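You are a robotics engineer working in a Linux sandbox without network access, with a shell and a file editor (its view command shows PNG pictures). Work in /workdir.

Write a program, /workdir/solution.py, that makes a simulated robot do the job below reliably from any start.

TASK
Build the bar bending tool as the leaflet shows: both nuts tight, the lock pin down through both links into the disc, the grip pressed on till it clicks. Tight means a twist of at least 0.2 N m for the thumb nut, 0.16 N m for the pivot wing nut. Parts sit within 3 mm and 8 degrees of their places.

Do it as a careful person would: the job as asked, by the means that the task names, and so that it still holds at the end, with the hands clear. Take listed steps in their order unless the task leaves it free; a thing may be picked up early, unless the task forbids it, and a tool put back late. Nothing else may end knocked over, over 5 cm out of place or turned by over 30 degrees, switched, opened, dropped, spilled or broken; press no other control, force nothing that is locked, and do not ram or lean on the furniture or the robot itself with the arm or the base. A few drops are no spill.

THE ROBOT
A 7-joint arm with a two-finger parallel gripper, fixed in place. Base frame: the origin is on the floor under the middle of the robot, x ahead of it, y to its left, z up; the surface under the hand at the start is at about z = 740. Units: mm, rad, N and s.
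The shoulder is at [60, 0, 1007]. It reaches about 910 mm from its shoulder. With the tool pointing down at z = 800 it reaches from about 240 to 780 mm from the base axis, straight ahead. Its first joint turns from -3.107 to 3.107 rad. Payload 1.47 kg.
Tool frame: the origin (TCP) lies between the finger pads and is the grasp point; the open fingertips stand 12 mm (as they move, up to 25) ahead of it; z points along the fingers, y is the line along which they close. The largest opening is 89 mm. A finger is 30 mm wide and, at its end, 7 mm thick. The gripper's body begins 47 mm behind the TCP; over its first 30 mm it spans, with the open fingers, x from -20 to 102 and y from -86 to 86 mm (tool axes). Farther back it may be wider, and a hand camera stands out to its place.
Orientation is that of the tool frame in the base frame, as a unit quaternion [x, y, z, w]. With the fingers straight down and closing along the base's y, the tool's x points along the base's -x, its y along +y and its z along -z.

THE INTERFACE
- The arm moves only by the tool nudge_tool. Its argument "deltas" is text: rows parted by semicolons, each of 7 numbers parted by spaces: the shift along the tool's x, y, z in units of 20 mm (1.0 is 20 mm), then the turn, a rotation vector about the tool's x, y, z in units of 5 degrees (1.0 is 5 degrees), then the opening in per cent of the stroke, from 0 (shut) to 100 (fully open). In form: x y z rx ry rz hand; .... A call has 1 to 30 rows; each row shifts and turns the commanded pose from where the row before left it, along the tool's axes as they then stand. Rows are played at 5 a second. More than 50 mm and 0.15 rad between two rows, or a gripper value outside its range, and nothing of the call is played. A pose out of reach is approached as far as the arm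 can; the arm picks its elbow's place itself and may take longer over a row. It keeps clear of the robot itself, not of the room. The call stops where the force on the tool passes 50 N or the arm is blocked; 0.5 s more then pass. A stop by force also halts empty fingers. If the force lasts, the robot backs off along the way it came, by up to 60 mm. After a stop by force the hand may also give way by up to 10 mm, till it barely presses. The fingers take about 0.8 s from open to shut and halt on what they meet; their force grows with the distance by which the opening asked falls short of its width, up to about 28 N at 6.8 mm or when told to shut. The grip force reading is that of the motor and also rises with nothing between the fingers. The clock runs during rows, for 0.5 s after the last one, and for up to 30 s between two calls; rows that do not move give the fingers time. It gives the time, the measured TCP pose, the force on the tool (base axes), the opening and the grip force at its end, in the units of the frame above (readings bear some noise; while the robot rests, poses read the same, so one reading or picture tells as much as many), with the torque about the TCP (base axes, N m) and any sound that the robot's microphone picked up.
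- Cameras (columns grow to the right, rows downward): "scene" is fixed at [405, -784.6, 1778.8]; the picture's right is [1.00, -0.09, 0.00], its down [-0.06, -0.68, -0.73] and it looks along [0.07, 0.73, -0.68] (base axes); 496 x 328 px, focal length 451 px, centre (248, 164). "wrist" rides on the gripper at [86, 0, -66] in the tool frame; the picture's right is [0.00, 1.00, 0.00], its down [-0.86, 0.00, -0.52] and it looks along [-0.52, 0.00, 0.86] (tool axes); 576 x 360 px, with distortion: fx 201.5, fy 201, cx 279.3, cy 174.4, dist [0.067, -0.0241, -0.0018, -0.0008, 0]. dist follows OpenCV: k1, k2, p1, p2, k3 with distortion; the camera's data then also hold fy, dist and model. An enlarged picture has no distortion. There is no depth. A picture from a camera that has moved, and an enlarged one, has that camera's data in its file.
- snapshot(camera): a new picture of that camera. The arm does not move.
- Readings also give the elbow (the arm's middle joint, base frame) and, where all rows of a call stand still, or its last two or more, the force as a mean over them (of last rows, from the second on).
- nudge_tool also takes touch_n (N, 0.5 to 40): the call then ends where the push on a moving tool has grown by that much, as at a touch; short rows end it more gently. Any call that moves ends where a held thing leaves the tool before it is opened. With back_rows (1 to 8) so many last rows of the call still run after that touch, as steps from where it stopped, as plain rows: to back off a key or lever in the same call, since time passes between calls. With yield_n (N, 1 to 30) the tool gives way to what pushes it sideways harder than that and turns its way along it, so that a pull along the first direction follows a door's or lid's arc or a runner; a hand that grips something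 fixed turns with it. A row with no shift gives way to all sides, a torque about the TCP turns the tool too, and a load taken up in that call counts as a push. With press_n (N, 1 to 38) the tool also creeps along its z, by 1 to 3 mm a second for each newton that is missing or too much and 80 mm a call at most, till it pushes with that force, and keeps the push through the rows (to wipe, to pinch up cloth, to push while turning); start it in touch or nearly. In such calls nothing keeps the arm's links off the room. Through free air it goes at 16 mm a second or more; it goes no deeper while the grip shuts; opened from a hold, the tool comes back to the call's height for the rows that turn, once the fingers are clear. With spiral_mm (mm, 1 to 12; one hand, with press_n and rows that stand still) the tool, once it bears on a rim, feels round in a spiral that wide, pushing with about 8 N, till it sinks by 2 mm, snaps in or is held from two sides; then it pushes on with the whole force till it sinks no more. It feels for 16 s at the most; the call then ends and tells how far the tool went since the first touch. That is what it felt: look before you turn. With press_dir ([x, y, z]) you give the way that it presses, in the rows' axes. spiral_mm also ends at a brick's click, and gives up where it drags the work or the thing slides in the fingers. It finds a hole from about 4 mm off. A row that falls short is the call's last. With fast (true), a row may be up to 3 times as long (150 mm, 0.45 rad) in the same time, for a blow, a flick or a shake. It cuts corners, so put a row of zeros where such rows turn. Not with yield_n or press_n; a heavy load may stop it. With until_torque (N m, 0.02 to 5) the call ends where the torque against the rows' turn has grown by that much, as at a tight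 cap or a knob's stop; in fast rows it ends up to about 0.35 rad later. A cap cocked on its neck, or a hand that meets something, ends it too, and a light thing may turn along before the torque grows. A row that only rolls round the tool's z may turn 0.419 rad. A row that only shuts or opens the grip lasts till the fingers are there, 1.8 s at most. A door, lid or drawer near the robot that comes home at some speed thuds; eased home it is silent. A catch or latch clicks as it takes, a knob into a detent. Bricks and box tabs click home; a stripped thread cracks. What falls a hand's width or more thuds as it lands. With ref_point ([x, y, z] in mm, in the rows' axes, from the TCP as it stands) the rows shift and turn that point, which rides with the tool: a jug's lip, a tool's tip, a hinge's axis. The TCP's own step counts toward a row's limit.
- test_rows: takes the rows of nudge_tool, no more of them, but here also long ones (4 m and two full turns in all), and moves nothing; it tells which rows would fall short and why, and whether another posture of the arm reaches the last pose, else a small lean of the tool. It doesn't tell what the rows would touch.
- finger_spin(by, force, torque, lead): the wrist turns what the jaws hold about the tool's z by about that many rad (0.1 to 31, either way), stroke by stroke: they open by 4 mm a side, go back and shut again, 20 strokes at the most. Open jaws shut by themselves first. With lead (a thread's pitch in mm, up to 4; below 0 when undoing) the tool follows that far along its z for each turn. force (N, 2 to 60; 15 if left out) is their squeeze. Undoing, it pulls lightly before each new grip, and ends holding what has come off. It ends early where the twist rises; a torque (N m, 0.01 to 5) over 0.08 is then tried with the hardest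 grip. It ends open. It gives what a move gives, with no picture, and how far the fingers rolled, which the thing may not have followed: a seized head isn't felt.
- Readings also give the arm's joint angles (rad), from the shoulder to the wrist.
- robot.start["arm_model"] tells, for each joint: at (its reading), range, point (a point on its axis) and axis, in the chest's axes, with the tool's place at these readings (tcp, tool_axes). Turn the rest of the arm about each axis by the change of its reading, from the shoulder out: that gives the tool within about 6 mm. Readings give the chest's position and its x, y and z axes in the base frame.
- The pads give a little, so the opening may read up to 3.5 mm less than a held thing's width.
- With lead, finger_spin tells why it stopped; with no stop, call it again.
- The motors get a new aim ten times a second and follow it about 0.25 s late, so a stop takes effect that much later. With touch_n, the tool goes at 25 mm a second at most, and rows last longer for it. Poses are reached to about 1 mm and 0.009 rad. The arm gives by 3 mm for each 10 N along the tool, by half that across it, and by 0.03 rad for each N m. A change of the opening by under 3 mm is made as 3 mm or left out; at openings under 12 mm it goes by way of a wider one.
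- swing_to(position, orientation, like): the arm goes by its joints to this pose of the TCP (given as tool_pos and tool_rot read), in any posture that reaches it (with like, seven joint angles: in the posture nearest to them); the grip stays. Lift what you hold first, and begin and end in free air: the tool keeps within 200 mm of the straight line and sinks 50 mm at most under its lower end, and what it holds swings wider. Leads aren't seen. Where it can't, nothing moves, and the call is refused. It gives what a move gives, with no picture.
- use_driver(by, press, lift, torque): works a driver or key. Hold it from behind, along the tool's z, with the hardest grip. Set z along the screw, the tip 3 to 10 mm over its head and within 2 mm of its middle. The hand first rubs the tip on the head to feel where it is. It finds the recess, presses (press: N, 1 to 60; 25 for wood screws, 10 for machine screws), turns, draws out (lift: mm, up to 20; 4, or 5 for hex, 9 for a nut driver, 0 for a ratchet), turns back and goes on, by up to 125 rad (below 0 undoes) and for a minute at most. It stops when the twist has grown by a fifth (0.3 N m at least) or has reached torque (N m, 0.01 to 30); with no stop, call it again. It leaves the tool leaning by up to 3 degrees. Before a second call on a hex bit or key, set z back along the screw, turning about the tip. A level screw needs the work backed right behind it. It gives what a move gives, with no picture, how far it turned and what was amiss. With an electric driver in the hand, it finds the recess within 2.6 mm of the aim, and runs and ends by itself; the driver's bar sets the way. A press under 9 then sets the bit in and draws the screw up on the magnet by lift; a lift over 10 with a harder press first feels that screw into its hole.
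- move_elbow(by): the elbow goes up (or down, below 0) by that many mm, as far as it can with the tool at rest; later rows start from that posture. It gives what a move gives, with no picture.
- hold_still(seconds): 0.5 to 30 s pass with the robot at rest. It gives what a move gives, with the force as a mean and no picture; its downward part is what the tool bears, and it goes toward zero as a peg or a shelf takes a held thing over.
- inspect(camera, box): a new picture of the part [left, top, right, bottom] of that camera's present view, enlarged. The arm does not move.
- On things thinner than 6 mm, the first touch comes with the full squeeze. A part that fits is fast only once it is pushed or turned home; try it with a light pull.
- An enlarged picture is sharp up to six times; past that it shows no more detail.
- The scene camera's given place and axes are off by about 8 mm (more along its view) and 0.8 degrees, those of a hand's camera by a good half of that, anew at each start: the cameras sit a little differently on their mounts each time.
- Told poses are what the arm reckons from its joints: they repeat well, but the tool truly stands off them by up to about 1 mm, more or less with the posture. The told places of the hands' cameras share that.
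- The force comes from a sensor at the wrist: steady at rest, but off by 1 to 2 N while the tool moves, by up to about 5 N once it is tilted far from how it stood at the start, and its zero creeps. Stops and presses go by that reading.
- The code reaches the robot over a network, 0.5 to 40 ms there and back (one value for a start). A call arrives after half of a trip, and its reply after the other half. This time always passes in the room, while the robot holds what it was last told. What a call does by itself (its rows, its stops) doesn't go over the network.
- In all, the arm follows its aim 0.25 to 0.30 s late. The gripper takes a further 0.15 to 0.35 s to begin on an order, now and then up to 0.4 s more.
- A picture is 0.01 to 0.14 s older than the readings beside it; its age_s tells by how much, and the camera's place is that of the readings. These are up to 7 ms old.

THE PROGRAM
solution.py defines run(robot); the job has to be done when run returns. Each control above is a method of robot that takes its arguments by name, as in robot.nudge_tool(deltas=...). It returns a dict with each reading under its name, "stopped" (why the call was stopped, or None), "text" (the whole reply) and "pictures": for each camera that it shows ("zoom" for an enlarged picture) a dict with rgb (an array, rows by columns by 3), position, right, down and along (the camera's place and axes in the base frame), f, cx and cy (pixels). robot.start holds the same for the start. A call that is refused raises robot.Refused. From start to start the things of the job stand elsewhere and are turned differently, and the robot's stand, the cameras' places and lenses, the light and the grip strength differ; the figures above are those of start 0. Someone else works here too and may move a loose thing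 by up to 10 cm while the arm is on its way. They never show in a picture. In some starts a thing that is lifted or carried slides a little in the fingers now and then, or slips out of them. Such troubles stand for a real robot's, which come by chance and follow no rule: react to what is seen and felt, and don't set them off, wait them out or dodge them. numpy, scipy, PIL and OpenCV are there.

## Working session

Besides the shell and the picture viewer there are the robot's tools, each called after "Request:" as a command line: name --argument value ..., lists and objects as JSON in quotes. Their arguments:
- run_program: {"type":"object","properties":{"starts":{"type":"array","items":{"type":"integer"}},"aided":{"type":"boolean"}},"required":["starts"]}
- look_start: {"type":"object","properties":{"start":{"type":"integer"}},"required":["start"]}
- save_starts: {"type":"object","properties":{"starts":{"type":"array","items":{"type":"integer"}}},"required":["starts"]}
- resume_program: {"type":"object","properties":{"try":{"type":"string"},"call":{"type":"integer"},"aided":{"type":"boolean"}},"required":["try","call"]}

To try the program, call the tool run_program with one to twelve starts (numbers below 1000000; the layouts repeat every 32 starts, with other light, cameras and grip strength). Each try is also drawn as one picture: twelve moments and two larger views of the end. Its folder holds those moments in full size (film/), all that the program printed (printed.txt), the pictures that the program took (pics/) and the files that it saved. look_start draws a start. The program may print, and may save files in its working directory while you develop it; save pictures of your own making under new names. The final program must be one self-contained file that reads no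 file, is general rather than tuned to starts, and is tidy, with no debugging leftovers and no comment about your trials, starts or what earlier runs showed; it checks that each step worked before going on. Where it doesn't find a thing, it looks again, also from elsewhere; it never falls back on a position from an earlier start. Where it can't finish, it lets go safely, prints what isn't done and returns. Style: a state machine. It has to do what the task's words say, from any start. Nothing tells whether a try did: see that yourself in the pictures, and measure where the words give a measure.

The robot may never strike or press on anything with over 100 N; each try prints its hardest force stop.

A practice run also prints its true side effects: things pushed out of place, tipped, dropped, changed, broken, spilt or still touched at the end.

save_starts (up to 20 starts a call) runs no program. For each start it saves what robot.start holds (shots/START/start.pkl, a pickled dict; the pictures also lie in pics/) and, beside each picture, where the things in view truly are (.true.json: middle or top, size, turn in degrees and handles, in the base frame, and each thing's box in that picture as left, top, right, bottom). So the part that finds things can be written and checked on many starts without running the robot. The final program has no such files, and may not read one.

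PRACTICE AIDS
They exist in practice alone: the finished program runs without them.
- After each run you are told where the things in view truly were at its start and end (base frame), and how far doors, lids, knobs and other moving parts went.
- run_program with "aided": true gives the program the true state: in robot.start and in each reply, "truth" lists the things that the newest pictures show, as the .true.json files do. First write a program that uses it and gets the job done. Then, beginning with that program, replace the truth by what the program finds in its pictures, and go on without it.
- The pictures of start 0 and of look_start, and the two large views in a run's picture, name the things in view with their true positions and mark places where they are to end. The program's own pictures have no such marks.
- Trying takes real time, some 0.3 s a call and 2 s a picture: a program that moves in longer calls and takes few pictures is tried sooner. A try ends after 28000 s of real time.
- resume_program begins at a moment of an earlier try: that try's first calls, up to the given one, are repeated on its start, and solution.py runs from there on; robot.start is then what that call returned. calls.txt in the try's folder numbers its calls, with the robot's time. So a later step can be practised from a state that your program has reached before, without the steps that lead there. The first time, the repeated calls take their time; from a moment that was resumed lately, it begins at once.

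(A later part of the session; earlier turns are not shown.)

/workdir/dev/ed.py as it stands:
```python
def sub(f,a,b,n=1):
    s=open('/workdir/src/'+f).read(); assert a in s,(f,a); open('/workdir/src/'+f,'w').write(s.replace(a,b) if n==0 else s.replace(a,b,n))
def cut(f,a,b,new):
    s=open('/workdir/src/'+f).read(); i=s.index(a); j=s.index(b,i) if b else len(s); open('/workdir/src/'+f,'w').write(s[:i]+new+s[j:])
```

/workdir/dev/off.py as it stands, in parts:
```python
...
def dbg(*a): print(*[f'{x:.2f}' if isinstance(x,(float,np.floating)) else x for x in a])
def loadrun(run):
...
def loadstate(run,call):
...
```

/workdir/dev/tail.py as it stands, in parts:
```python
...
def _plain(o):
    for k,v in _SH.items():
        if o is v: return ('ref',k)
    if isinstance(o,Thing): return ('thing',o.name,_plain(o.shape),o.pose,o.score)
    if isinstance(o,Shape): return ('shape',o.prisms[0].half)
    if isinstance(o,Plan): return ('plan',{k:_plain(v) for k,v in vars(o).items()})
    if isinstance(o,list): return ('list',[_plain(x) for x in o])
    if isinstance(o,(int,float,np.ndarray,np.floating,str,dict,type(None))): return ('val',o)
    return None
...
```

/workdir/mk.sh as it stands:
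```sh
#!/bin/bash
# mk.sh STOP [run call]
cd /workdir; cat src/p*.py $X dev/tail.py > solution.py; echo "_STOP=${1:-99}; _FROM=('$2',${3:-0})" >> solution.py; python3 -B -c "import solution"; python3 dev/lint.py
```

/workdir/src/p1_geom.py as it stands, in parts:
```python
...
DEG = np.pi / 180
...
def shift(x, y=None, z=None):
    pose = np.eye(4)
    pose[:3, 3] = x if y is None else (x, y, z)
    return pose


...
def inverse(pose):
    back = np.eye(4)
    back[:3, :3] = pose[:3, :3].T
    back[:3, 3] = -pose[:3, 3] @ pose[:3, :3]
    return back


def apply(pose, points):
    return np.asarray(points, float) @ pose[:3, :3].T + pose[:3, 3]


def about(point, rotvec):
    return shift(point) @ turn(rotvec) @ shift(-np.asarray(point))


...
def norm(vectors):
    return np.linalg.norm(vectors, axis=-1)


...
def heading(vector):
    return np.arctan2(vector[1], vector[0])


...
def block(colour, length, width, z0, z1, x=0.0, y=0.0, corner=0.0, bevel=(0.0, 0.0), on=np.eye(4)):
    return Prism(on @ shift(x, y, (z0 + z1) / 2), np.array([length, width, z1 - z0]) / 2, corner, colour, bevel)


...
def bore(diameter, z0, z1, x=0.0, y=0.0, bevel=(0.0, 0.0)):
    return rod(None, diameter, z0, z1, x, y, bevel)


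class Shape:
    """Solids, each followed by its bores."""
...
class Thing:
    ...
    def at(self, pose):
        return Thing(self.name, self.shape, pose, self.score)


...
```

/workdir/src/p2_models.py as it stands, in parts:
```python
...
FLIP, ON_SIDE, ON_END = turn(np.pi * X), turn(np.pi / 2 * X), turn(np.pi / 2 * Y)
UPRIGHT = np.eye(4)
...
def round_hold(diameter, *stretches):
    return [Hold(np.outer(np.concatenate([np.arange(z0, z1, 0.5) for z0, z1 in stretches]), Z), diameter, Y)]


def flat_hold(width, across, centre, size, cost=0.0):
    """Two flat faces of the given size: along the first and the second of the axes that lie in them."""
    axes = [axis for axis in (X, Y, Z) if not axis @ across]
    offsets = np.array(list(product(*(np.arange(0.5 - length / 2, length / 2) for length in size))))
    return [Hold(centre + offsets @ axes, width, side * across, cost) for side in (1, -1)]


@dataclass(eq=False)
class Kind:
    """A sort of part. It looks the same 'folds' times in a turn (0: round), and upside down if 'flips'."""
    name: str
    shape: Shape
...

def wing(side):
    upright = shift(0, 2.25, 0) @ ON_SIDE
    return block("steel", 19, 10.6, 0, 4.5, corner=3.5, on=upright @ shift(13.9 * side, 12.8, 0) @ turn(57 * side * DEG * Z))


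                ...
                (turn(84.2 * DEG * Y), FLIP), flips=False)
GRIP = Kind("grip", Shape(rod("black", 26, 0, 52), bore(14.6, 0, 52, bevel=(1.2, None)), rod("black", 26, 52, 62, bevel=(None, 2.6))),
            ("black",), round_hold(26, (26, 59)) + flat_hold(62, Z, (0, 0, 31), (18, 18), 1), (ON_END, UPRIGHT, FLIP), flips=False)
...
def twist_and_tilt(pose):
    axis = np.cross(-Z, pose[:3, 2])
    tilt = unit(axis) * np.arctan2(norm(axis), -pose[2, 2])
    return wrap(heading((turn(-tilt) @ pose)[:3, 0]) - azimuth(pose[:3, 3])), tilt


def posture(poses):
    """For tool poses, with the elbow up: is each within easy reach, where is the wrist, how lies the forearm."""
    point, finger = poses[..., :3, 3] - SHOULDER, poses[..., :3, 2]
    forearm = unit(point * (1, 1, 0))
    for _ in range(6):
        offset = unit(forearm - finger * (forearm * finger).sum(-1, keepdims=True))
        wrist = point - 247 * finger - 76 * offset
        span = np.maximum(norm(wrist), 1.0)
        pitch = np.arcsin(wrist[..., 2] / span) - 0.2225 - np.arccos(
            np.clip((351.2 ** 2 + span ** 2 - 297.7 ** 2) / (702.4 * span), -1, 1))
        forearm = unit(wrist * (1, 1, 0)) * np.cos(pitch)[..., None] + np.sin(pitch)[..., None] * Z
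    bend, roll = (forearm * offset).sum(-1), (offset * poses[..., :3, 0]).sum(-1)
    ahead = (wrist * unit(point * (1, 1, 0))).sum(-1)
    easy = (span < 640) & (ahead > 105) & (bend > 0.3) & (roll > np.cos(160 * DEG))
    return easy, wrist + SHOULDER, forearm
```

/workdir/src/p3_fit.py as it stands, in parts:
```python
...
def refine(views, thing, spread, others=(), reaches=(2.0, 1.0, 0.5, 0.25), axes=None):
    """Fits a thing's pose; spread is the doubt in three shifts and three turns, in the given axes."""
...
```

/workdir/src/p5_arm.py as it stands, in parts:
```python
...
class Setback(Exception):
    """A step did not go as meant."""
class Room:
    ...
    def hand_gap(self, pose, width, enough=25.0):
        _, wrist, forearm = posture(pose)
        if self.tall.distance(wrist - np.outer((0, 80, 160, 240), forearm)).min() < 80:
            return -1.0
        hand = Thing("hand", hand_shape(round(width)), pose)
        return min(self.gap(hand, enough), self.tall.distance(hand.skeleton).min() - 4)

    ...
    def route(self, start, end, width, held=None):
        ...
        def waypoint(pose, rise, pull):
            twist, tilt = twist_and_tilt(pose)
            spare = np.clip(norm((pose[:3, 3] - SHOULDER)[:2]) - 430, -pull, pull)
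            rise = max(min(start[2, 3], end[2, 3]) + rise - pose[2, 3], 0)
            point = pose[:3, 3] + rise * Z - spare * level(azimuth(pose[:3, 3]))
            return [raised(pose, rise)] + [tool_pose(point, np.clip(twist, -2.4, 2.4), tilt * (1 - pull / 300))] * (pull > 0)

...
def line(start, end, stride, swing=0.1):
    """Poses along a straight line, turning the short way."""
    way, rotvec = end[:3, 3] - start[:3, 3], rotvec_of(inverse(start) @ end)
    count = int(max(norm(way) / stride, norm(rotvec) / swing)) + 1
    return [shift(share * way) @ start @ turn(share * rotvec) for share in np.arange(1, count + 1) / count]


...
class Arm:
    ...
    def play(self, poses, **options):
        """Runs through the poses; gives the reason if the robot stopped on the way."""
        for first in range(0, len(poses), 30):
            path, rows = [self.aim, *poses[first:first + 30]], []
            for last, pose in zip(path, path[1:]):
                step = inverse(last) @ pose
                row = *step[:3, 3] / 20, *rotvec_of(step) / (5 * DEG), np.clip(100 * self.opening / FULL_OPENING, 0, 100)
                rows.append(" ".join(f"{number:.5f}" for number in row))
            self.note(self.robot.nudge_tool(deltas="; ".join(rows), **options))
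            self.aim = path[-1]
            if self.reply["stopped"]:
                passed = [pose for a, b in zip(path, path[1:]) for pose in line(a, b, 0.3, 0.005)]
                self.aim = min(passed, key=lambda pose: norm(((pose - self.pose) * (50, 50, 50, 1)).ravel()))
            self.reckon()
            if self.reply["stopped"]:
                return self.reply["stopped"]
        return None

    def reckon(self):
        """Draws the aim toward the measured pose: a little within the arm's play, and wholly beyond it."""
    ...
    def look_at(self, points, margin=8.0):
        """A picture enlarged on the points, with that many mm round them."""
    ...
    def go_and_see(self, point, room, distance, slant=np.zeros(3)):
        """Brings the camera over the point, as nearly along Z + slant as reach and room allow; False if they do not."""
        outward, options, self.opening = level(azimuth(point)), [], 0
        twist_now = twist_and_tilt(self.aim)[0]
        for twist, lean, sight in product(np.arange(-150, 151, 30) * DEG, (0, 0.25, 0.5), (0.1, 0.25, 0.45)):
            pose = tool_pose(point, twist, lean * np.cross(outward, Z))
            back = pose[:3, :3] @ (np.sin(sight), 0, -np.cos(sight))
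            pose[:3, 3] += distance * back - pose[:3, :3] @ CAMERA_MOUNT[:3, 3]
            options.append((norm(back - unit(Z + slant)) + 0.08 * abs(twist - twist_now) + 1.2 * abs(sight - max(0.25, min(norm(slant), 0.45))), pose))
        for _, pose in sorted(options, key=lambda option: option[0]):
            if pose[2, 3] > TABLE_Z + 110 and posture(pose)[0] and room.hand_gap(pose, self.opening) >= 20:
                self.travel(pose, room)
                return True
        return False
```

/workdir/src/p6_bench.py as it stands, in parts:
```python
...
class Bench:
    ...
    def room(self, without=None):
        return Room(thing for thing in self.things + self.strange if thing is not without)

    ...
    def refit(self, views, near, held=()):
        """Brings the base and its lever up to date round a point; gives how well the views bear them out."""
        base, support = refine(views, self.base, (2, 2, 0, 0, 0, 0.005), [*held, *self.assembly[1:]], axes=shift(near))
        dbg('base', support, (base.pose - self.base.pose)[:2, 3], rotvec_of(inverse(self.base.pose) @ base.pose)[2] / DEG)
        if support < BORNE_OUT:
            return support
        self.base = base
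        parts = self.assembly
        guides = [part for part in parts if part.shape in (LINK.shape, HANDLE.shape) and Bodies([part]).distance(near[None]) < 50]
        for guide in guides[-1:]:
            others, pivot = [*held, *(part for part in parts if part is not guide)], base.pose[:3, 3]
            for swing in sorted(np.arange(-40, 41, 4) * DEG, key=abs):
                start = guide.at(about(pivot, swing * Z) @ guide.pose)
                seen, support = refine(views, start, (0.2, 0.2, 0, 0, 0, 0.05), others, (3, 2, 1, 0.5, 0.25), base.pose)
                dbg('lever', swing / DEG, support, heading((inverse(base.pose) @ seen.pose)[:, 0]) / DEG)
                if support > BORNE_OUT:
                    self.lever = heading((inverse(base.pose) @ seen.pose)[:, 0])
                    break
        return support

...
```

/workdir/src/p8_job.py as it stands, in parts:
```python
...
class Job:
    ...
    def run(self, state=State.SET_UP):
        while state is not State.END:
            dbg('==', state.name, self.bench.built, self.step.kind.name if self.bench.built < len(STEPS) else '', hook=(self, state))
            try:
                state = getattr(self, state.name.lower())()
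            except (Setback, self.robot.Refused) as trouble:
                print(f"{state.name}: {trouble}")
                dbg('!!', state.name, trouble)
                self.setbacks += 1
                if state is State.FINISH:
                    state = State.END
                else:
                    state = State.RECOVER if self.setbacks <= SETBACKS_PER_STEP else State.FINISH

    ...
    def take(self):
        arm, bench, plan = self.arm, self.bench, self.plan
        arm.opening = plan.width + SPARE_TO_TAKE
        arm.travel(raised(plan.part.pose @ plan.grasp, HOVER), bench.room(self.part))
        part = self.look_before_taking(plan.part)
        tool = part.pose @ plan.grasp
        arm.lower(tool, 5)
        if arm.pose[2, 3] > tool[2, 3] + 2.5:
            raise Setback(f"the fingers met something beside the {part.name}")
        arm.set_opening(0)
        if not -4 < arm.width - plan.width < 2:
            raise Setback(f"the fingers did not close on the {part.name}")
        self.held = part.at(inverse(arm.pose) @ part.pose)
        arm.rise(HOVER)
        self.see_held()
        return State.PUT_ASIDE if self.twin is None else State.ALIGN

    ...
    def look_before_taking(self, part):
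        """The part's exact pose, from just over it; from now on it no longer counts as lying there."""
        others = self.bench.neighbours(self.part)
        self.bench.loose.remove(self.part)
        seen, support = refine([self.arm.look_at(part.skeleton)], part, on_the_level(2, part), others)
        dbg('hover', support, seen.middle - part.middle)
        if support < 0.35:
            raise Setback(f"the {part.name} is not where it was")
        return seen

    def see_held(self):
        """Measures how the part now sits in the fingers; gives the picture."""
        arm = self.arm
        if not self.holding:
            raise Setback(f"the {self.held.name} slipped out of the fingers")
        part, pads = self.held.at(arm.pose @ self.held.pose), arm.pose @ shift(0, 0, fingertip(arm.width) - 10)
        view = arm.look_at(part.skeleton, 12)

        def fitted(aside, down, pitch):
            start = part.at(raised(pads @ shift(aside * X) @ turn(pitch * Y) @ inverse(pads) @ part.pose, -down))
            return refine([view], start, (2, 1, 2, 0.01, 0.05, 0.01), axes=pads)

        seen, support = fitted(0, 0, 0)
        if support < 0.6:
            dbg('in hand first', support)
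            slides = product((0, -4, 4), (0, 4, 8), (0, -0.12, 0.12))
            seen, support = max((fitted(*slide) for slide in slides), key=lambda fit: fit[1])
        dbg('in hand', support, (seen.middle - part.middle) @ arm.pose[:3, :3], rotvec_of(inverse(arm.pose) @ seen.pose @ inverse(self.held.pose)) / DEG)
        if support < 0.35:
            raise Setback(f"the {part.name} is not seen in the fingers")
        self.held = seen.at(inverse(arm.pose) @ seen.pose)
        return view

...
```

```bash
cd /workdir && python3 - <<'E'
exec(open('/workdir/dev/ed.py').read())
sub('p2_models.py',"(roll > np.cos(160 * DEG))","(roll > np.cos(np.where(ahead > 220, 160, 125) * DEG))")
sub('p5_arm.py',"product(np.arange(-150, 151, 30) * DEG, (0, 0.25, 0.5)","product(np.arange(-120, 121, 30) * DEG, (0, 0.25, 0.5)")
sub('p5_arm.py',"np.clip(twist, -2.4, 2.4)","np.clip(twist, -2.1, 2.1)")
cut('p5_arm.py','''            self.aim = path[-1]
''','''        return None

    def reckon''','''            self.aim = path[-1]
            stopped = self.reply["stopped"] or "out of reach" * ("out of reach" in self.reply["text"])
            if stopped:
                passed = [pose for a, b in zip(path, path[1:]) for pose in line(a, b, 0.3, 0.005)]
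                self.aim = min(passed, key=lambda pose: norm(((pose - self.pose) * (50, 50, 50, 1)).ravel()))
            self.reckon()
            if stopped:
                return stopped.split(";")[0]
''')
sub('p2_models.py','''def wing(side):''','''def grip_shape(squeezed=26):
    return Shape(block("black", 26, squeezed, 0, 52, corner=squeezed / 2), bore(14.6, 0, 52, bevel=(1.2, None)),
                 block("black", 26, squeezed, 52, 62, corner=squeezed / 2, bevel=(None, 2.6)))


def wing(side):''')
cut('p2_models.py','GRIP = Kind(','''

@dataclass(eq=False)
class Step''','''GRIP = Kind("grip", grip_shape(), ("black",), round_hold(26, (26, 59)) + flat_hold(62, Z, (0, 0, 31), (18, 18), 1),
            (ON_END, UPRIGHT, FLIP), flips=False)
''')
sub('p8_job.py',"-4 < arm.width - plan.width < 2","-7 < arm.width - plan.width < 2")
sub('p8_job.py','''        view = arm.look_at(part.skeleton, 12)
''','''        if part.name == GRIP.name and arm.width < 26:
            part.shape = grip_shape(arm.width)
        view = arm.look_at(part.skeleton, 12)
''')
cut('p8_job.py','''        seen, support = fitted(0, 0, 0)''','''        dbg('in hand', support,''','''        seen, support = fitted(0, 0, 0)
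        if support < 0.6:
            dbg('in hand first', support)
            slid = max((fitted(*slide) for slide in product((0, -4, 4), (0, 4, 8), (0, -0.12, 0.12))), key=lambda fit: fit[1])
            seen, support = slid if slid[1] > support + 0.08 else (seen, support)
''')
sub('p8_job.py','''        if support < 0.35:
            raise Setback(f"the {part.name} is not seen in''','''        if support < 0.22:
            raise Setback(f"the {part.name} is not seen in''')
cut('p6_bench.py','''            for swing in sorted(''','''        return support

    def parts_of''','''            fits = []
            for swing in sorted(np.arange(-40, 41, 4) * DEG, key=abs):
                start = guide.at(about(pivot, swing * Z) @ guide.pose)
                fits.append(refine(views, start, (0.2, 0.2, 0, 0, 0, 0.05), others, (3, 2, 1, 0.5, 0.25), base.pose))
                if fits[-1][1] > 0.5:
                    break
            seen, fit = max(fits, key=lambda fit: fit[1])
            dbg('lever', len(fits), fit, heading((inverse(base.pose) @ seen.pose)[:, 0]) / DEG)
            if fit > 0.3:
                self.lever = heading((inverse(base.pose) @ seen.pose)[:, 0])
''')
E
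cat > dev/t1.py <<'E'
exec(open('/workdir/dev/off.py').read())
STEPS=STEPS[8:]+STEPS[:8]
start,log,pics=loadrun('020_start2'); ims=[]
for n in (117,118,120):
    job=loadstate('020_start2',355); v=view(pics[n],job.arm.correction); job.arm.pose=v.tool; job.arm.look_at=lambda *a:v; job.see_held()
E
python3 dev/t1.py; ./mk.sh
```

```text
in hand first 0.37
in hand 0.37 [-0.27  0.38 -0.28] [-0.01  0.04 -0.  ]
in hand first 0.50
in hand 0.62 [-3.21 -1.04  3.2 ] [ 0.02  0.   -0.03]
in hand first 0.35
in hand 0.46 [-2.85 -0.41  2.57] [-0.02  0.16 -0.06]
```

```bash
cd /workdir && cat > dev/t1.py <<'E'
exec(open('/workdir/dev/off.py').read())
STEPS=STEPS[8:]+STEPS[:8]
start,log,pics=loadrun('020_start2'); ims=[]
for a,b,bev in ((26,23.1,2.6),(26,22,2.6),(25.5,22,2.6),(25.3,21.5,2.5),(25,22,2.5),(25,21,2.5)):
  out=[]
  for n in (117,118,120):
    job=loadstate('020_start2',355); v=view(pics[n],job.arm.correction); part=job.held.at(v.tool@job.held.pose)
    part.shape=Shape(block("black", a, b, 0, 52, corner=b / 2), bore(14.6, 0, 52, bevel=(1.2, None)),block("black", a, b, 52, 62, corner=b / 2, bevel=(None, bev)))
    s,f=refine([v],part,(2,1,2,.01,.05,.01),axes=v.tool@shift(0,0,15)); out+=[f,(s.middle-part.middle)@v.tool[:3,:3]]
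  dbg(a,b,*out)
E
python3 dev/t1.py
```

```text
26 23.10 0.37 [-0.27  0.38 -0.28] 0.50 [-1.53 -0.52  1.  ] 0.35 [ 0.49  0.11 -0.31]
26 22 0.51 [-1.4  -0.37  1.02] 0.64 [-1.39 -0.85  0.92] 0.53 [-1.43 -0.25  0.61]
25.50 22 0.50 [-0.88 -0.37  0.47] 0.66 [-0.78 -0.85  0.31] 0.52 [-0.89 -0.25  0.06]
25.30 21.50 0.53 [-0.41 -0.31 -0.2 ] 0.66 [-0.35 -0.79 -0.4 ] 0.54 [-0.44 -0.2  -0.59]
25 22 0.50 [-0.57 -0.37  0.05] 0.66 [-0.49 -0.85 -0.12] 0.50 [-0.59 -0.25 -0.33]
25 21 0.55 [ 0.46 -0.24 -1.21] 0.67 [ 0.48 -0.72 -1.41] 0.57 [ 0.25 -0.13 -1.39]
```

```bash
cd /workdir && python3 - <<'E'
exec(open('/workdir/dev/ed.py').read())
cut('p2_models.py','def grip_shape','def wing(','''def grip_shape(length, width):
    """The grip's cross-section flattens between the fingers."""
    return Shape(block("black", length, width, 0, 52, corner=width / 2), bore(14.6, 0, 52, bevel=(1.2, None)),
                 block("black", length, width, 52, 62, corner=width / 2, bevel=(None, 2.6)))


''')
sub('p2_models.py','grip_shape()','grip_shape(26, 26)')
sub('p8_job.py','grip_shape(arm.width)','grip_shape(25.4, arm.width - 1.5)')
sub('p8_job.py','''                print(f"{state.name}: {trouble}")
''','')
E
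sed -i "s/if isinstance(o,Shape): return ('shape',o.prisms\[0\].half)/if isinstance(o,Shape): return ('shape',o.prisms[0].half) if len(o.prisms)==1 else ('ref','grip')/" dev/tail.py
./mk.sh
```

```text
(no output)
```

Request:
run_program --starts '[0,1,4,5,6,8]'

```text
start 0: the program ran to its end; ended at 1338 s after 845 calls; force stops 0; side effects: none; picture: runs/021_start0/film.png
truly, at the start (base frame, mm): bender base middle [526.0, 288.0, 783.0], turned -50.0 degrees; anvil block middle [207.0, 369.0, 751.0], turned 20.0 degrees; plain stop pin middle [331.0, 591.0, 771.0], turned -48.0 degrees; stop roller middle [285.0, 479.0, 753.0], turned 144.0 degrees; stop roller middle [176.0, 533.0, 753.0], turned 84.0 degrees; lever link middle [809.0, 171.0, 744.0], turned 53.0 degrees; lever link middle [779.0, -13.0, 744.0], turned -107.0 degrees; large former middle [421.0, 637.0, 752.0], turned -112.0 degrees; shouldered pin middle [229.0, 575.0, 760.0], turned -14.0 degrees; shouldered pin middle [387.0, 415.0, 760.0], turned -135.0 degrees; shouldered pin middle [149.0, 409.0, 760.0], turned -132.0 degrees; pressure roller middle [322.0, 220.0, 752.0], turned -47.0 degrees; lever handle middle [633.0, 98.0, 771.0], turned -162.0 degrees; lock pin middle [345.0, 444.0, 747.0], turned 151.0 degrees; small former middle [339.0, 354.0, 752.0], turned -44.0 degrees; square former middle [138.0, 468.0, 752.0], turned -150.0 degrees
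truly, at the end (base frame, mm): bender base middle [526.0, 288.0, 783.0], turned -50.0 degrees; anvil block middle [447.0, 304.0, 775.0], turned -50.0 degrees; plain stop pin middle [487.0, 270.0, 775.0], turned -82.0 degrees; stop roller middle [488.0, 270.0, 777.0], turned -12.0 degrees; lever link middle [533.0, 281.0, 800.0], turned -50.0 degrees; lever link middle [533.0, 280.0, 768.0], turned -49.0 degrees; large former middle [493.0, 327.0, 784.0], turned -176.0 degrees; pressure roller middle [522.0, 294.0, 784.0], turned -115.0 degrees; lever handle middle [590.0, 213.0, 803.0], turned -50.0 degrees; lock pin middle [535.0, 278.0, 787.0], turned 89.0 degrees; square former middle [530.0, 199.0, 760.0], turned 130.0 degrees; thumb nut middle [436.0, 318.0, 794.0], turned 82.0 degrees; rubber grip middle [624.0, -24.0, 754.0], turned -172.0 degrees
Not done: grip.

start 1: the program ran to its end; ended at 1286 s after 777 calls; force stops 0; side effects: none; picture: runs/021_start1/film.png
truly, at the start (base frame, mm): bender base middle [538.0, 220.0, 783.0], turned -42.0 degrees; anvil block middle [193.0, 431.0, 751.0], turned -70.0 degrees; plain stop pin middle [283.0, 544.0, 771.0], turned -45.0 degrees; plain stop pin middle [311.0, 516.0, 771.0], turned -45.0 degrees; stop roller middle [395.0, 324.0, 753.0], turned 157.0 degrees; stop roller middle [147.0, 309.0, 753.0], turned 142.0 degrees; lever link middle [837.0, 26.0, 744.0], turned 99.0 degrees; lever link middle [612.0, -93.0, 744.0], turned -60.0 degrees; large former middle [426.0, 97.0, 752.0], turned -78.0 degrees; shouldered pin middle [478.0, 393.0, 760.0], turned -42.0 degrees; shouldered pin middle [297.0, 368.0, 760.0], turned -89.0 degrees; shouldered pin middle [494.0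, 605.0, 760.0], turned -10.0 degrees; pressure roller middle [435.0, 599.0, 752.0], turned -15.0 degrees; lever handle middle [732.0, -60.0, 771.0], turned -44.0 degrees; thrust washer middle [344.0, 406.0, 744.0], turned -43.0 degrees; lock pin middle [218.0, 573.0, 747.0], turned -69.0 degrees
truly, at the end (base frame, mm): bender base middle [538.0, 220.0, 783.0], turned -42.0 degrees; anvil block middle [457.0, 226.0, 775.0], turned 138.0 degrees; plain stop pin middle [502.0, 197.0, 775.0], turned -75.0 degrees; plain stop pin middle [496.0, 313.0, 775.0], turned -68.0 degrees; stop roller middle [501.0, 197.0, 777.0], turned 75.0 degrees; stop roller middle [496.0, 313.0, 777.0], turned 100.0 degrees; lever link middle [546.0, 214.0, 800.0], turned -41.0 degrees; lever link middle [546.0, 214.0, 768.0], turned -41.0 degrees; large former middle [499.0, 255.0, 784.0], turned -60.0 degrees; pressure roller middle [534.0, 225.0, 784.0], turned -147.0 degrees; lever handle middle [614.0, 156.0, 803.0], turned -40.0 degrees; thrust washer middle [499.0, 255.0, 808.0], turned -145.0 degrees; lock pin middle [548.0, 211.0, 787.0], turned -171.0 degrees; small former middle [626.0, 213.0, 760.0], turned 102.0 degrees; square former middle [554.0, 133.0, 760.0], turned -42.0 degrees; thumb nut middle [444.0, 237.0, 794.0], turned -149.0 degrees
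Not done: grip.

start 4: the program ran to its end; ended at 89 s after 61 calls; force stops 0; side effects: none; picture: runs/021_start4/film.png
truly, at the start (base frame, mm): bender base middle [520.0, 88.0, 783.0], turned -90.0 degrees; anvil block middle [426.0, 351.0, 751.0], turned -157.0 degrees; plain stop pin middle [585.0, 485.0, 771.0], turned -90.0 degrees; plain stop pin middle [585.0, 445.0, 771.0], turned -90.0 degrees; stop roller middle [374.0, 54.0, 753.0], turned -138.0 degrees; stop roller middle [324.0, 520.0, 753.0], turned -90.0 degrees; lever link middle [529.0, -122.0, 744.0], turned -172.0 degrees; lever link middle [399.0, -234.0, 744.0], turned -74.0 degrees; large former middle [350.0, 247.0, 752.0], turned -59.0 degrees; shouldered pin middle [346.0, 372.0, 760.0], turned -42.0 degrees; shouldered pin middle [434.0, 410.0, 760.0], turned 21.0 degrees; shouldered pin middle [714.0, 325.0, 760.0], turned 47.0 degrees; pressure roller middle [508.0, 365.0, 752.0], turned 172.0 degrees; lever handle middle [527.0, -230.0, 771.0], turned -23.0 degrees; thrust washer middle [339.0, 471.0, 744.0], turned 136.0 degrees; lock pin middle [694.0, 479.0, 747.0], turned -150.0 degrees
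truly, at the end (base frame, mm): bender base middle [520.0, 88.0, 783.0], turned -90.0 degrees; anvil block middle [426.0, 351.0, 751.0], turned -157.0 degrees; plain stop pin middle [585.0, 485.0, 771.0], turned -90.0 degrees; plain stop pin middle [585.0, 445.0, 771.0], turned -90.0 degrees; stop roller middle [374.0, 54.0, 753.0], turned -138.0 degrees; stop roller middle [324.0, 520.0, 753.0], turned -90.0 degrees; lever link middle [529.0, -122.0, 744.0], turned -172.0 degrees; lever link middle [399.0, -234.0, 744.0], turned -74.0 degrees; large former middle [350.0, 247.0, 752.0], turned -59.0 degrees; shouldered pin middle [346.0, 372.0, 760.0], turned -42.0 degrees; shouldered pin middle [434.0, 410.0, 760.0], turned 21.0 degrees; shouldered pin middle [714.0, 325.0, 760.0], turned 47.0 degrees; pressure roller middle [508.0, 365.0, 752.0], turned 172.0 degrees; lever handle middle [527.0, -230.0, 771.0], turned -23.0 degrees; thrust washer middle [339.0, 471.0, 744.0], turned 136.0 degrees; lock pin middle [694.0, 479.0, 747.0], turned -150.0 degrees
Not done: square former, small former, anvil block, thumb nut, plain stop pin, plain stop pin, stop roller, stop roller, lever link, large former, shouldered pin, shouldered pin, shouldered pin, pressure roller, lever handle, lever link, thrust washer, wing nut, lock pin, grip.

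start 5: the program ran to its end; ended at 648 s after 382 calls; force stops 0; side effects: none; picture: runs/021_start5/film.png
truly, at the start (base frame, mm): bender base middle [583.0, 289.0, 783.0], turned -44.0 degrees; anvil block middle [195.0, 518.0, 751.0], turned 42.0 degrees; plain stop pin middle [351.0, 626.0, 771.0], turned -44.0 degrees; plain stop pin middle [380.0, 598.0, 771.0], turned -44.0 degrees; stop roller middle [295.0, 471.0, 753.0], turned 143.0 degrees; stop roller middle [212.0, 433.0, 753.0], turned -153.0 degrees; lever link middle [607.0, 67.0, 744.0], turned -131.0 degrees; lever link middle [823.0, 226.0, 744.0], turned 52.0 degrees; large former middle [373.0, 450.0, 752.0], turned 46.0 degrees; shouldered pin middle [243.0, 382.0, 760.0], turned -140.0 degrees; shouldered pin middle [302.0, 605.0, 760.0], turned 155.0 degrees; shouldered pin middle [247.0, 550.0, 760.0], turned 32.0 degrees; pressure roller middle [402.0, 305.0, 752.0], turned -64.0 degrees; lever handle middle [806.0, 58.0, 771.0], turned -5.0 degrees; thrust washer middle [406.0, 729.0, 744.0], turned 107.0 degrees; lock pin middle [454.0, 216.0, 747.0], turned -138.0 degrees
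truly, at the end (base frame, mm): bender base middle [583.0, 289.0, 783.0], turned -44.0 degrees; anvil block middle [502.0, 298.0, 775.0], turned -44.0 degrees; plain stop pin middle [546.0, 268.0, 775.0], turned -60.0 degrees; plain stop pin middle [545.0, 384.0, 775.0], turned -59.0 degrees; stop roller middle [545.0, 384.0, 777.0], turned 129.0 degrees; stop roller middle [546.0, 268.0, 777.0], turned 102.0 degrees; lever link middle [590.0, 282.0, 768.0], turned -44.0 degrees; lever link middle [823.0, 226.0, 744.0], turned 52.0 degrees; large former middle [545.0, 325.0, 784.0], turned 16.0 degrees; shouldered pin middle [615.0, 259.0, 784.0], turned -169.0 degrees; shouldered pin middle [635.0, 239.0, 784.0], turned 51.0 degrees; shouldered pin middle [578.0, 294.0, 784.0], turned -87.0 degrees; pressure roller middle [578.0, 294.0, 784.0], turned -123.0 degrees; lever handle middle [806.0, 58.0, 771.0], turned -5.0 degrees; thrust washer middle [406.0, 729.0, 744.0], turned 107.0 degrees; lock pin middle [454.0, 216.0, 747.0], turned -138.0 degrees
Not done: lever handle, lever link, thrust washer, wing nut, lock pin, grip.

start 6: the program ran to its end; ended at 665 s after 399 calls; force stops 0; side effects: none; picture: runs/021_start6/film.png
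truly, at the start (base frame, mm): bender base middle [631.0, 202.0, 783.0], turned -49.0 degrees; anvil block middle [353.0, 258.0, 751.0], turned -64.0 degrees; plain stop pin middle [354.0, 544.0, 771.0], turned -45.0 degrees; plain stop pin middle [382.0, 516.0, 771.0], turned -45.0 degrees; stop roller middle [417.0, 290.0, 753.0], turned 88.0 degrees; stop roller middle [317.0, 338.0, 753.0], turned 119.0 degrees; lever link middle [791.0, -48.0, 744.0], turned 132.0 degrees; lever link middle [900.0, 135.0, 744.0], turned 89.0 degrees; large former middle [382.0, 173.0, 752.0], turned 61.0 degrees; shouldered pin middle [422.0, 608.0, 760.0], turned -159.0 degrees; shouldered pin middle [303.0, 388.0, 760.0], turned -114.0 degrees; shouldered pin middle [225.0, 462.0, 760.0], turned 63.0 degrees; pressure roller middle [467.0, 645.0, 752.0], turned -78.0 degrees; lever handle middle [629.0, -32.0, 771.0], turned -173.0 degrees; thrust washer middle [478.0, 542.0, 744.0], turned -62.0 degrees; lock pin middle [438.0, 107.0, 747.0], turned -13.0 degrees
truly, at the end (base frame, mm): bender base middle [631.0, 202.0, 783.0], turned -49.0 degrees; anvil block middle [551.0, 218.0, 775.0], turned 131.0 degrees; stop roller middle [600.0, 300.0, 777.0], turned 39.0 degrees; stop roller middle [592.0, 184.0, 777.0], turned 21.0 degrees; lever link middle [638.0, 195.0, 768.0], turned -48.0 degrees; lever link middle [900.0, 135.0, 744.0], turned 89.0 degrees; large former middle [596.0, 242.0, 784.0], turned 42.0 degrees; pressure roller middle [627.0, 208.0, 784.0], turned 144.0 degrees; lever handle middle [697.0, 129.0, 803.0], turned -49.0 degrees; thrust washer middle [478.0, 542.0, 744.0], turned -62.0 degrees; lock pin middle [438.0, 107.0, 747.0], turned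 -13.0 degrees; small former middle [718.0, 186.0, 760.0], turned -167.0 degrees; square former middle [637.0, 114.0, 760.0], turned 131.0 degrees; thumb nut middle [540.0, 230.0, 794.0], turned 40.0 degrees; pivot wing nut middle [715.0, -84.0, 751.0], turned -34.0 degrees; rubber grip middle [548.0, 53.0, 754.0], turned -3.0 degrees
Not done: lever link, thrust washer, wing nut, lock pin, grip.

start 8: the program ran to its end; ended at 1455 s after 806 calls; force stops 0; side effects: none; picture: runs/021_start8/film.png
truly, at the start (base frame, mm): bender base middle [519.0, 154.0, 783.0], turned -128.0 degrees; anvil block middle [214.0, 438.0, 751.0], turned 111.0 degrees; plain stop pin middle [283.0, 544.0, 771.0], turned -45.0 degrees; plain stop pin middle [311.0, 516.0, 771.0], turned -45.0 degrees; stop roller middle [339.0, 273.0, 753.0], turned 146.0 degrees; stop roller middle [219.0, 555.0, 753.0], turned 38.0 degrees; lever link middle [693.0, -156.0, 744.0], turned -73.0 degrees; lever link middle [690.0, 57.0, 744.0], turned 47.0 degrees; large former middle [235.0, 340.0, 752.0], turned 52.0 degrees; shouldered pin middle [180.0, 285.0, 760.0], turned 25.0 degrees; shouldered pin middle [394.0, 316.0, 760.0], turned 104.0 degrees; shouldered pin middle [123.0, 453.0, 760.0], turned 163.0 degrees; pressure roller middle [329.0, 146.0, 752.0], turned -117.0 degrees; lever handle middle [859.0, 15.0, 771.0], turned 138.0 degrees; thrust washer middle [150.0, 332.0, 744.0], turned 143.0 degrees; lock pin middle [332.0, 360.0, 747.0], turned 66.0 degrees
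truly, at the end (base frame, mm): bender base middle [519.0, 154.0, 783.0], turned -128.0 degrees; anvil block middle [520.0, 236.0, 775.0], turned 53.0 degrees; stop roller middle [609.0, 203.0, 777.0], turned 124.0 degrees; stop roller middle [493.0, 189.0, 777.0], turned 28.0 degrees; lever link middle [513.0, 147.0, 768.0], turned -129.0 degrees; lever link middle [513.0, 147.0, 800.0], turned -129.0 degrees; large former middle [552.0, 195.0, 784.0], turned -32.0 degrees; lever handle middle [456.0, 79.0, 803.0], turned -131.0 degrees; thrust washer middle [552.0, 195.0, 808.0], turned 119.0 degrees; lock pin middle [510.0, 144.0, 787.0], turned 92.0 degrees; small former middle [518.0, 66.0, 760.0], turned -102.0 degrees; square former middle [433.0, 133.0, 760.0], turned 141.0 degrees; thumb nut middle [530.0, 249.0, 794.0], turned 149.0 degrees; pivot wing nut middle [552.0, 195.0, 824.0], turned 57.0 degrees; rubber grip middle [420.0, 38.0, 813.0], turned 126.0 degrees; pin stand middle [354.0, 474.0, 749.0], turned -45.0 degrees
Not done: grip.
```

```bash
cd /workdir; cat > sm.sh <<'E'
#!/bin/bash
# sm.sh prefix : setbacks per run
for d in /workdir/runs/$1*; do echo "-- $(basename $d): $(grep '^==' $d/trace.txt | tail -1) $(tail -1 $d/trace.txt)"; awk '/^==/{s=$3" "$NF} /^!!|^Traceback|Error/{print "  ",s,$0}' $d/trace.txt | sed 's/the hand did not get to its place//; s/stopped in row [0-9]*: //' | cut -c1-130 | head -${2:-10}; done
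E
chmod +x sm.sh; ./sm.sh 021
```

```text
-- 021_start0: == FINISH 19 grip @844 real 1693.58 cpu 151.28 pics 339
   6 @230 !! TAKE the stop roller slipped out of the fingers
   10 @336 !! ALIGN  (the held thing left the tool)
   12 @417 !! CHOOSE a second look does not show the shouldered pin
   12 @423 !! CHOOSE a second look does not show the shouldered pin
   12 @434 !! CHOOSE a second look does not show the shouldered pin
   12 @437 !! SEARCH no shouldered pin was found
   12 @494 !! SEARCH no shouldered pin was found
   12 @554 !! SEARCH no shouldered pin was found
   12 @614 !! CHOOSE a second look does not show the shouldered pin
   19 @823 !! RAKE the hand cannot get at the grip
-- 021_start1: == FINISH 19 grip @776 real 2275.66 cpu 81.86 pics 276
   14 @372 !! INSERT the lever handle does not go home
   18 @534 !! ALIGN  (the held thing left the tool)
   19 @578 !! PRESS the grip did not click
   19 @609 !! CHOOSE a second look does not show the grip
   19 @637 !! CHOOSE a second look does not show the grip
   19 @664 !! CHOOSE a second look does not show the grip
   19 @670 !! CHOOSE a second look does not show the grip
   19 @673 !! SEARCH no grip was found
   19 @720 !! CHOOSE a second look does not show the grip
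   19 @772 !! CHOOSE a second look does not show the grip
-- 021_start4: == FINISH 0 square former @60 real 95.92 cpu 22.68 pics 34
   0 @0 !! SET_UP there is no clear way for the hand
   0 @54 !! CHOOSE there is no clear way for the hand
   0 @55 !! CHOOSE there is no clear way for the hand
   0 @56 !! CHOOSE there is no clear way for the hand
   0 @57 !! CHOOSE there is no clear way for the hand
   0 @58 !! CHOOSE there is no clear way for the hand
   0 @59 !! CHOOSE there is no clear way for the hand
   0 @60 !! CHOOSE there is no clear way for the hand
-- 021_start5: == FINISH 14 lever handle @381 real 645.86 cpu 51.05 pics 140
   0 @0 !! SET_UP there is no clear way for the hand
   14 @342 !! SEARCH there is no clear way for the hand
   14 @375 !! SEARCH there is no clear way for the hand
   14 @376 !! SEARCH there is no clear way for the hand
   14 @377 !! SEARCH there is no clear way for the hand
   14 @378 !! SEARCH there is no clear way for the hand
   14 @379 !! SEARCH there is no clear way for the hand
   14 @380 !! SEARCH there is no clear way for the hand
   14 @381 !! SEARCH there is no clear way for the hand
-- 021_start6: == FINISH 15 lever link @398 real 678.70 cpu 60.47 pics 144
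   15 @377 !! RAKE the hand cannot get at the lever link
   15 @380 !! RAKE the hand cannot get at the lever link
   15 @383 !! RAKE the hand cannot get at the lever link
   15 @386 !! RAKE the hand cannot get at the lever link
   15 @389 !! RAKE the hand cannot get at the lever link
   15 @390 !! CHOOSE the lever link cannot be grasped as its seat needs
   15 @393 !! CHOOSE the lever link cannot be grasped as its seat needs
   15 @396 !! CHOOSE the lever link cannot be grasped as its seat needs
-- 021_start8: == FINISH 19 grip @805 real 2433.86 cpu 80.10 pics 285
   15 @390 !! INSERT the lever link does not go home
   15 @403 !! INSERT the lever link does not go home
   19 @600 !! PRESS the grip did not click
   19 @608 !! SEARCH no grip was found
   19 @651 !! SEARCH no grip was found
   19 @694 !! SEARCH no grip was found
   19 @753 !! CHOOSE a second look does not show the grip
   19 @759 !! CHOOSE a second look does not show the grip
   19 @765 !! CHOOSE a second look does not show the grip
   19 @768 !! SEARCH no grip was found
```

```bash
cd /workdir && cat > ln.sh <<'E'
#!/bin/bash
# ln.sh run from to [width]: trace lines between calls
awk -v a=$2 -v b=$3 '/^   [0-9]+ /{n=$1} n>=a&&n<=b' /workdir/runs/$1/trace.txt | sed 's/ nudge_//; s/^  *//; s/stopped in row/st/; s/ T\[[^]]*\]//; s/the commanded pose is now the measured one//' | cut -c1-${4:-170}
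E
chmod +x ln.sh; ./ln.sh 021_start8 588 600 260; echo; ./ln.sh 021_start1 566 578 200
```

```text
588 t1150.5 n15 {touch_n: 5} p[592.8,-30.4,769.7] F[-0.1,0.3,0.2] w36.0/0.1 j7 -0.382 
589 t1151.7 n1  p[592.9,-30.2,769.9] F[0.4,0.7,0.6] w23.2/28.0 j7 -0.387 
590 t1153.5 n6  p[593.0,-30.1,814.9] F[0.0,0.4,-0.7] w22.9/28.2 j7 -0.417 
591 pic 183
in hand first 0.53
in hand 0.53 [-0.28  0.31 -0.35] [-0.01  0.14 -0.01]
== ALIGN 19 grip @591
592 t1159.5 n25  p[415.5,47.5,894.0] F[0.1,0.6,0.0] w22.9/27.8 j7 2.435 
593 t1160.5 n2  p[415.7,47.4,890.1] F[-0.1,0.3,-0.3] w22.9/27.4 j7 2.461 
594 pic 184
in hand 0.68 [-0.51 -0.25  0.75] [-0.12 -0.2  -0.24]
595 pic 185
base 0.64 [-1.   -0.15] -0.03
lever 1 0.62 -1.91
596 t1161.7 n2  p[409.1,52.5,883.8] F[-0.2,0.4,-0.5] w22.9/27.7 j7 2.499 
== INSERT 19 grip @596
597 t1164.0 n16 {touch_n: 8} p[409.4,52.1,876.5] F[-0.1,0.2,-0.2] w26.8/27.5 j7 2.529 st 9 TOUCH
insert True [ 0.68  0.76 47.7 ]
598 t1166.5 n10 {touch_n: 8} p[409.4,51.4,850.0] F[0.0,0.6,-0.1] w26.8/27.8 j7 2.625 
insert False [ 0.68  0.06 21.2 ]
599 t1168.1 n1  p[409.4,51.4,850.0] F[-0.2,0.7,0.5] w32.8/0.0 j7 2.625 
600 t1170.2 n8  p[408.9,51.8,908.7] F[0.2,0.8,-0.2] w32.8/0.1 j7 2.407 
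== PRESS 19 grip @600

566 t1019.7 n6  p[665.1,42.8,814.4] F[0.1,0.2,-1.0] w23.5/27.9 j7 -1.773 
567 pic 174
in hand 0.62 [ 1.02  1.32 -0.92] [-0.1   1.86  0.14]
== ALIGN 19 grip @567
568 t1025.9 n28  p[659.0,99.9,894.0] F[-0.1,-1.3,-0.5] w23.5/27.9 j7 0.897 
569 t1026.9 n2  p[659.0,99.7,890.9] F[0.6,-1.4,-0.1] w23.5/27.8 j7 0.892 
570 pic 175
in hand 0.60 [ 0.12 -0.69 -0.29] [ 0.03  0.49 -0.05]
571 pic 176
base 0.61 [-0.61  0.1 ] -0.07
lever 21 0.50 0.48
572 t1029.1 n1  p[659.2,101.4,883.8] F[0.0,-1.7,-0.2] w23.5/28.0 j7 0.888 
== INSERT 19 grip @572
573 t1031.4 n16 {touch_n: 8} p[659.7,100.9,877.0] F[0.4,-1.5,-0.2] w26.4/28.0 j7 0.883 st 9 TOUCH
insert True [ 0.65 -1.15 48.49]
574 t1033.9 n11 {touch_n: 8} p[659.3,101.6,853.6] F[-0.5,-1.3,-5.2] w26.9/27.7 j7 0.852 st 10 TOUCH
insert True [ 0.25 -0.45 25.09]
575 t1035.5 n5 {touch_n: 8} p[659.4,102.3,853.1] F[1.6,-1.9,2.4] w26.9/27.4 j7 0.848 
insert False [ 0.35  0.25 24.59]
576 t1040.8 n4 {press_n: 12,spiral_mm: 3} p[660.0,102.3,829.7] F[-0.2,-1.5,2.0] w26.9/27.8 j7 0.833 the tool went since the first touch: [0.5,0.2,-23.1] | st 4: it sank and bears again,or is held from
spiral [0.95 0.25 1.19]
insert False [0.95 0.25 1.19]
577 t1041.9 n1  p[660.0,102.4,828.6] F[0.4,-1.8,0.1] w32.9/0.0 j7 0.833 
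578 t1044.1 n8  p[660.0,102.1,888.8] F[0.4,-1.4,-0.6] w32.9/0.1 j7 0.901 
== PRESS 19 grip @578
```

```bash
cd /workdir && ./ln.sh 021_start8 380 391 270; echo; ./ln.sh 021_start1 362 367 270
```

```text
380 t661.2 n6  p[696.4,63.8,809.9] F[0.4,0.4,0.0] w38.0/0.0 j7 2.478 
381 pic 142
hover 0.85 [ 0.09 -0.02  0.  ]
382 t664.9 n15 {touch_n: 5} p[697.0,62.7,765.7] F[0.3,0.4,0.4] w38.0/0.0 j7 2.475 
383 t666.2 n1  p[697.0,62.7,766.0] F[0.2,0.1,0.5] w28.1/28.1 j7 2.477 
384 t668.0 n6  p[696.6,62.9,810.6] F[0.1,0.5,-2.4] w28.1/27.5 j7 2.468 
385 pic 143
in hand 0.85 [ 0.45 -0.44 -0.05] [ 0.01 -0.04  0.21]
== ALIGN 15 lever link @385
386 t673.9 n26  p[508.7,139.7,865.8] F[0.3,0.2,-2.1] w28.1/27.5 j7 -0.454 
387 t674.9 n2  p[509.0,140.1,860.3] F[0.3,0.3,-2.1] w28.1/28.0 j7 -0.461 
388 pic 144
in hand 0.86 [ 0.7   0.26 -0.16] [-0.01 -0.1  -0.03]
389 pic 145
base 0.76 [ 0.46 -0.24] -0.15
lever 2 0.58 -4.68
390 t676.0 n1  p[504.0,143.4,853.6] F[0.4,0.4,-1.8] w28.1/27.7 j7 -0.356 
== INSERT 15 lever link @390
391 t680.7 n25 {touch_n: 8} p[503.9,143.6,829.5] F[0.0,0.4,-2.1] w28.1/28.1 j7 -0.286 st 21 TOUCH
insert True [0.04 0.27 7.73]

362 t612.6 n9  p[712.9,-41.0,813.6] F[0.2,-0.1,0.0] w34.1/0.1 j7 0.614 
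363 pic 132
hover 0.78 [-0.35  0.23  0.  ]
364 t616.1 n15 {touch_n: 5} p[712.8,-41.7,768.9] F[0.2,0.4,-0.1] w34.1/0.1 j7 0.606 
365 t617.5 n1  p[712.8,-41.6,768.8] F[0.3,0.0,0.0] w24.0/27.6 j7 0.613 
366 t619.2 n6  p[713.1,-41.9,813.4] F[0.7,0.5,-3.4] w24.0/27.6 j7 0.618 
367 pic 133
in hand 0.75 [-0.09  0.24  0.13] [ 0.    0.23 -0.12]
== ALIGN 14 lever handle @367
```

```bash
cd /workdir && ./ln.sh 021_start8 601 607 260; ./ln.sh 021_start1 576 576 400;  ./ln.sh 021_start1 580 584 200; grep -h -o 'heard[^|]*' runs/02*/trace.txt | sort | uniq -c
```

```text
601 t1174.5 n18  p[419.0,38.0,903.4] F[-0.1,0.3,0.3] w0.0/22.2 j7 0.117 
602 t1177.4 n12 {touch_n: 6} p[419.1,37.8,870.3] F[-0.7,0.3,3.5] w0.0/21.6 j7 0.101 
603 t1180.4 n12 {press_n: 20} p[420.2,37.6,869.9] F[-5.9,-1.3,20.0] w0.0/22.1 j7 0.091 
press 20 False [1.55 0.05 1.62]
604 t1183.4 n12 {press_n: 30} p[420.9,37.6,869.0] F[-9.1,-2.5,29.7] w0.0/21.8 j7 0.089 heard: snap
press 30 False [2.25 0.05 0.72]
605 t1186.3 n12 {press_n: 38} p[421.6,37.3,868.7] F[-11.1,-3.7,36.4] w0.0/21.4 j7 0.087 
press 38 False [ 2.95 -0.25  0.42]
606 t1189.3 n12 {press_n: 38} p[422.0,37.2,868.7] F[-10.5,-4.2,37.8] w0.0/21.6 j7 0.089 
press 38 False [ 3.35 -0.35  0.42]
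607 t1191.1 n6  p[418.6,37.8,895.8] F[0.2,0.2,0.4] w0.0/22.4 j7 0.106 
!! PRESS the grip did not click
== RECOVER 19 grip @607
576 t1040.8 n4 {press_n: 12,spiral_mm: 3} p[660.0,102.3,829.7] F[-0.2,-1.5,2.0] w26.9/27.8 j7 0.833 the tool went since the first touch: [0.5,0.2,-23.1] | st 4: it sank and bears again,or is held from two sides; 
spiral [0.95 0.25 1.19]
insert False [0.95 0.25 1.19]
580 t1052.6 n12 {touch_n: 6} p[654.9,116.5,870.0] F[0.4,-0.1,1.9] w0.0/22.1 j7 -0.119 
581 t1055.5 n12 {press_n: 20} p[657.2,116.1,868.9] F[-4.1,-2.0,19.9] w0.0/21.9 j7 -0.122 
press 20 False [ 3.18 -1.09  0.62]
582 t1058.4 n12 {press_n: 30} p[657.9,116.5,868.1] F[-8.8,-2.3,29.8] w0.0/21.7 j7 -0.124 heard: snap
press 30 False [ 3.88 -0.69 -0.18]
583 t1061.3 n12 {press_n: 38} p[658.8,117.1,867.9] F[-10.1,-2.0,37.7] w0.0/21.9 j7 -0.126 
press 38 False [ 4.78 -0.09 -0.38]
584 t1064.3 n12 {press_n: 38} p[659.1,117.6,867.9] F[-8.9,-1.8,38.3] w0.0/21.7 j7 -0.126 
press 38 False [ 5.08  0.41 -0.38]
      2 heard: snap
      2 heard: thud 
```

```bash
cd /workdir && ./ln.sh 021_start4 49 55 150; ./ln.sh 021_start5 370 376 150; cat > dev/t1.py <<'E'
exec(open('/workdir/dev/off.py').read())
for run,c in (('021_start4',55),('021_start5',376)):
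    job=loadstate(run,c); b=job.bench; room=b.room(); a=job.arm.aim
    print(twist_and_tilt(a),posture(a),room.hand_gap(a,0),[(t.middle,t.shape.prisms[0].half) for t in b.strange],apply(inverse(b.leaflet.pose),a[:3,3]),b.leaflet.pose[:3,3])
    print([(p.name[:9],round(p.score,2)) for p in b.loose])
E
python3 dev/t1.py
```

```text
49 pic 31
seen [339. 471. 744.] ['thrust washer/1/0 0.83', 'thumb nut/1/0 0.58', 'pressure roller/1/0 0.46', 'thumb nut/-1/-90 0.45']
50 pic 32
seen [435. 410. 760.] ['shouldered pin/1/0 0.87', 'plain stop pin/1/0 0.47', 'stop roller/1/0 0.28', 'stop roller/0/-11 0.12']
51 pic 33
seen [346. 371. 760.] ['shouldered pin/1/0 0.88', 'plain stop pin/1/0 0.54', 'plain stop pin/1/0 0.43', 'stop roller/1/0 0.31']
52 t77.4 n18  p[268.5,272.5,1012.2] F[0.5,0.3,-0.2] w0.0/22.4 j7 -1.676 
53 pic 34
still shouldered pin 0.70 0.75
still shouldered pin 0.66 1.39
!! SET_UP there is no clear way for the hand
== RECOVER 0 square former @53
54 t79.1 n2  p[268.5,272.4,1012.2] F[0.1,0.1,-0.3] w0.0/23.0 j7 -1.676 
== CHOOSE 0 square former @54
!! CHOOSE there is no clear way for the hand
== RECOVER 0 square former @54
55 t80.5 n2  p[268.5,272.4,1012.2] F[0.4,0.2,-0.3] w0.0/23.1 j7 -1.676 
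== CHOOSE 0 square former @55
!! CHOOSE there is no clear way for the hand
== RECOVER 0 square former @55
370 t635.1 n6  p[73.2,566.5,1002.9] F[-0.1,-0.5,0.2] w0.0/20.5 j7 0.014 
371 pic 138
372 pic 139
373 t636.9 n5  p[173.2,534.1,969.8] F[0.6,-0.1,-0.3] w0.0/20.5 j7 -0.012 
374 pic 140
!! SEARCH there is no clear way for the hand
== RECOVER 14 lever handle @374
375 t638.3 n2  p[172.9,534.4,969.6] F[0.3,-0.1,0.3] w0.0/20.8 j7 -0.012 
== CHOOSE 14 lever handle @375
== SEARCH 14 lever handle @375
!! SEARCH there is no clear way for the hand
== RECOVER 14 lever handle @375
376 t639.6 n2  p[172.9,534.3,969.6] F[0.3,0.0,-0.1] w0.0/20.7 j7 -0.012 
== CHOOSE 14 lever handle @376
== SEARCH 14 lever handle @376
!! SEARCH there is no clear way for the hand
== RECOVER 14 lever handle @376
(np.float64(1.723726605343419), array([ 0., -0.,  0.])) (np.True_, array([ 222.1 ,  212.14, 1259.14]), array([ 0.58,  0.75, -0.31])) 25.0 [(array([ 168.92, -378.97,  755.  ]), array([56.92, 27.04, 15.  ])), (array([ 406.17, -522.48,  755.  ]), array([121.65,  40.53,  15.  ])), (array([ 467.03, -508.96,  755.  ]), array([99.66, 60.98, 15.  ])), (array([ 291.24, -156.15,  755.  ]), array([139.35,  13.48,  15.  ])), (array([260.61, 251.08, 755.  ]), array([197. ,  43.1,  15. ]))] [ 344.07 -128.41  272.14] [230.16 -92.74 740.  ]
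[('grip', np.float64(0.42)), ('lever lin', np.float64(0.87)), ('lever han', np.float64(0.81)), ('lever lin', np.float64(0.9)), ('square fo', np.float64(0.4)), ('wing nut', np.float64(0.66)), ('thumb nut', np.float64(0.85)), ('stop roll', np.float64(0.87)), ('anvil blo', np.float64(0.9)), ('large for', np.float64(0.78)), ('thrust wa', np.float64(0.83)), ('shouldere', np.float64(0.87)), ('shouldere', np.float64(0.88))]
(np.float64(0.002705288915385573), array([ 0.24, -0.05,  0.  ])) (np.True_, array([ 145.29,  402.72, 1190.1 ]), array([ 0.18,  0.85, -0.5 ])) 25.0 [(array([ 655.11, -136.38,  755.  ]), array([150.92,  63.35,  15.  ])), (array([526.81, -59.64, 755.  ]), array([125.13,  47.9 ,  15.  ])), (array([618.79, -61.12, 755.  ]), array([79.38,  4.69, 15.  ])), (array([738.22,  63.41, 755.  ]), array([12.72,  6.98, 15.  ]))] [ 295.89 -153.67  229.53] [211.05 203.29 740.  ]
[('lock pin', np.float64(0.61)), ('wing nut', np.float64(0.71))]
```

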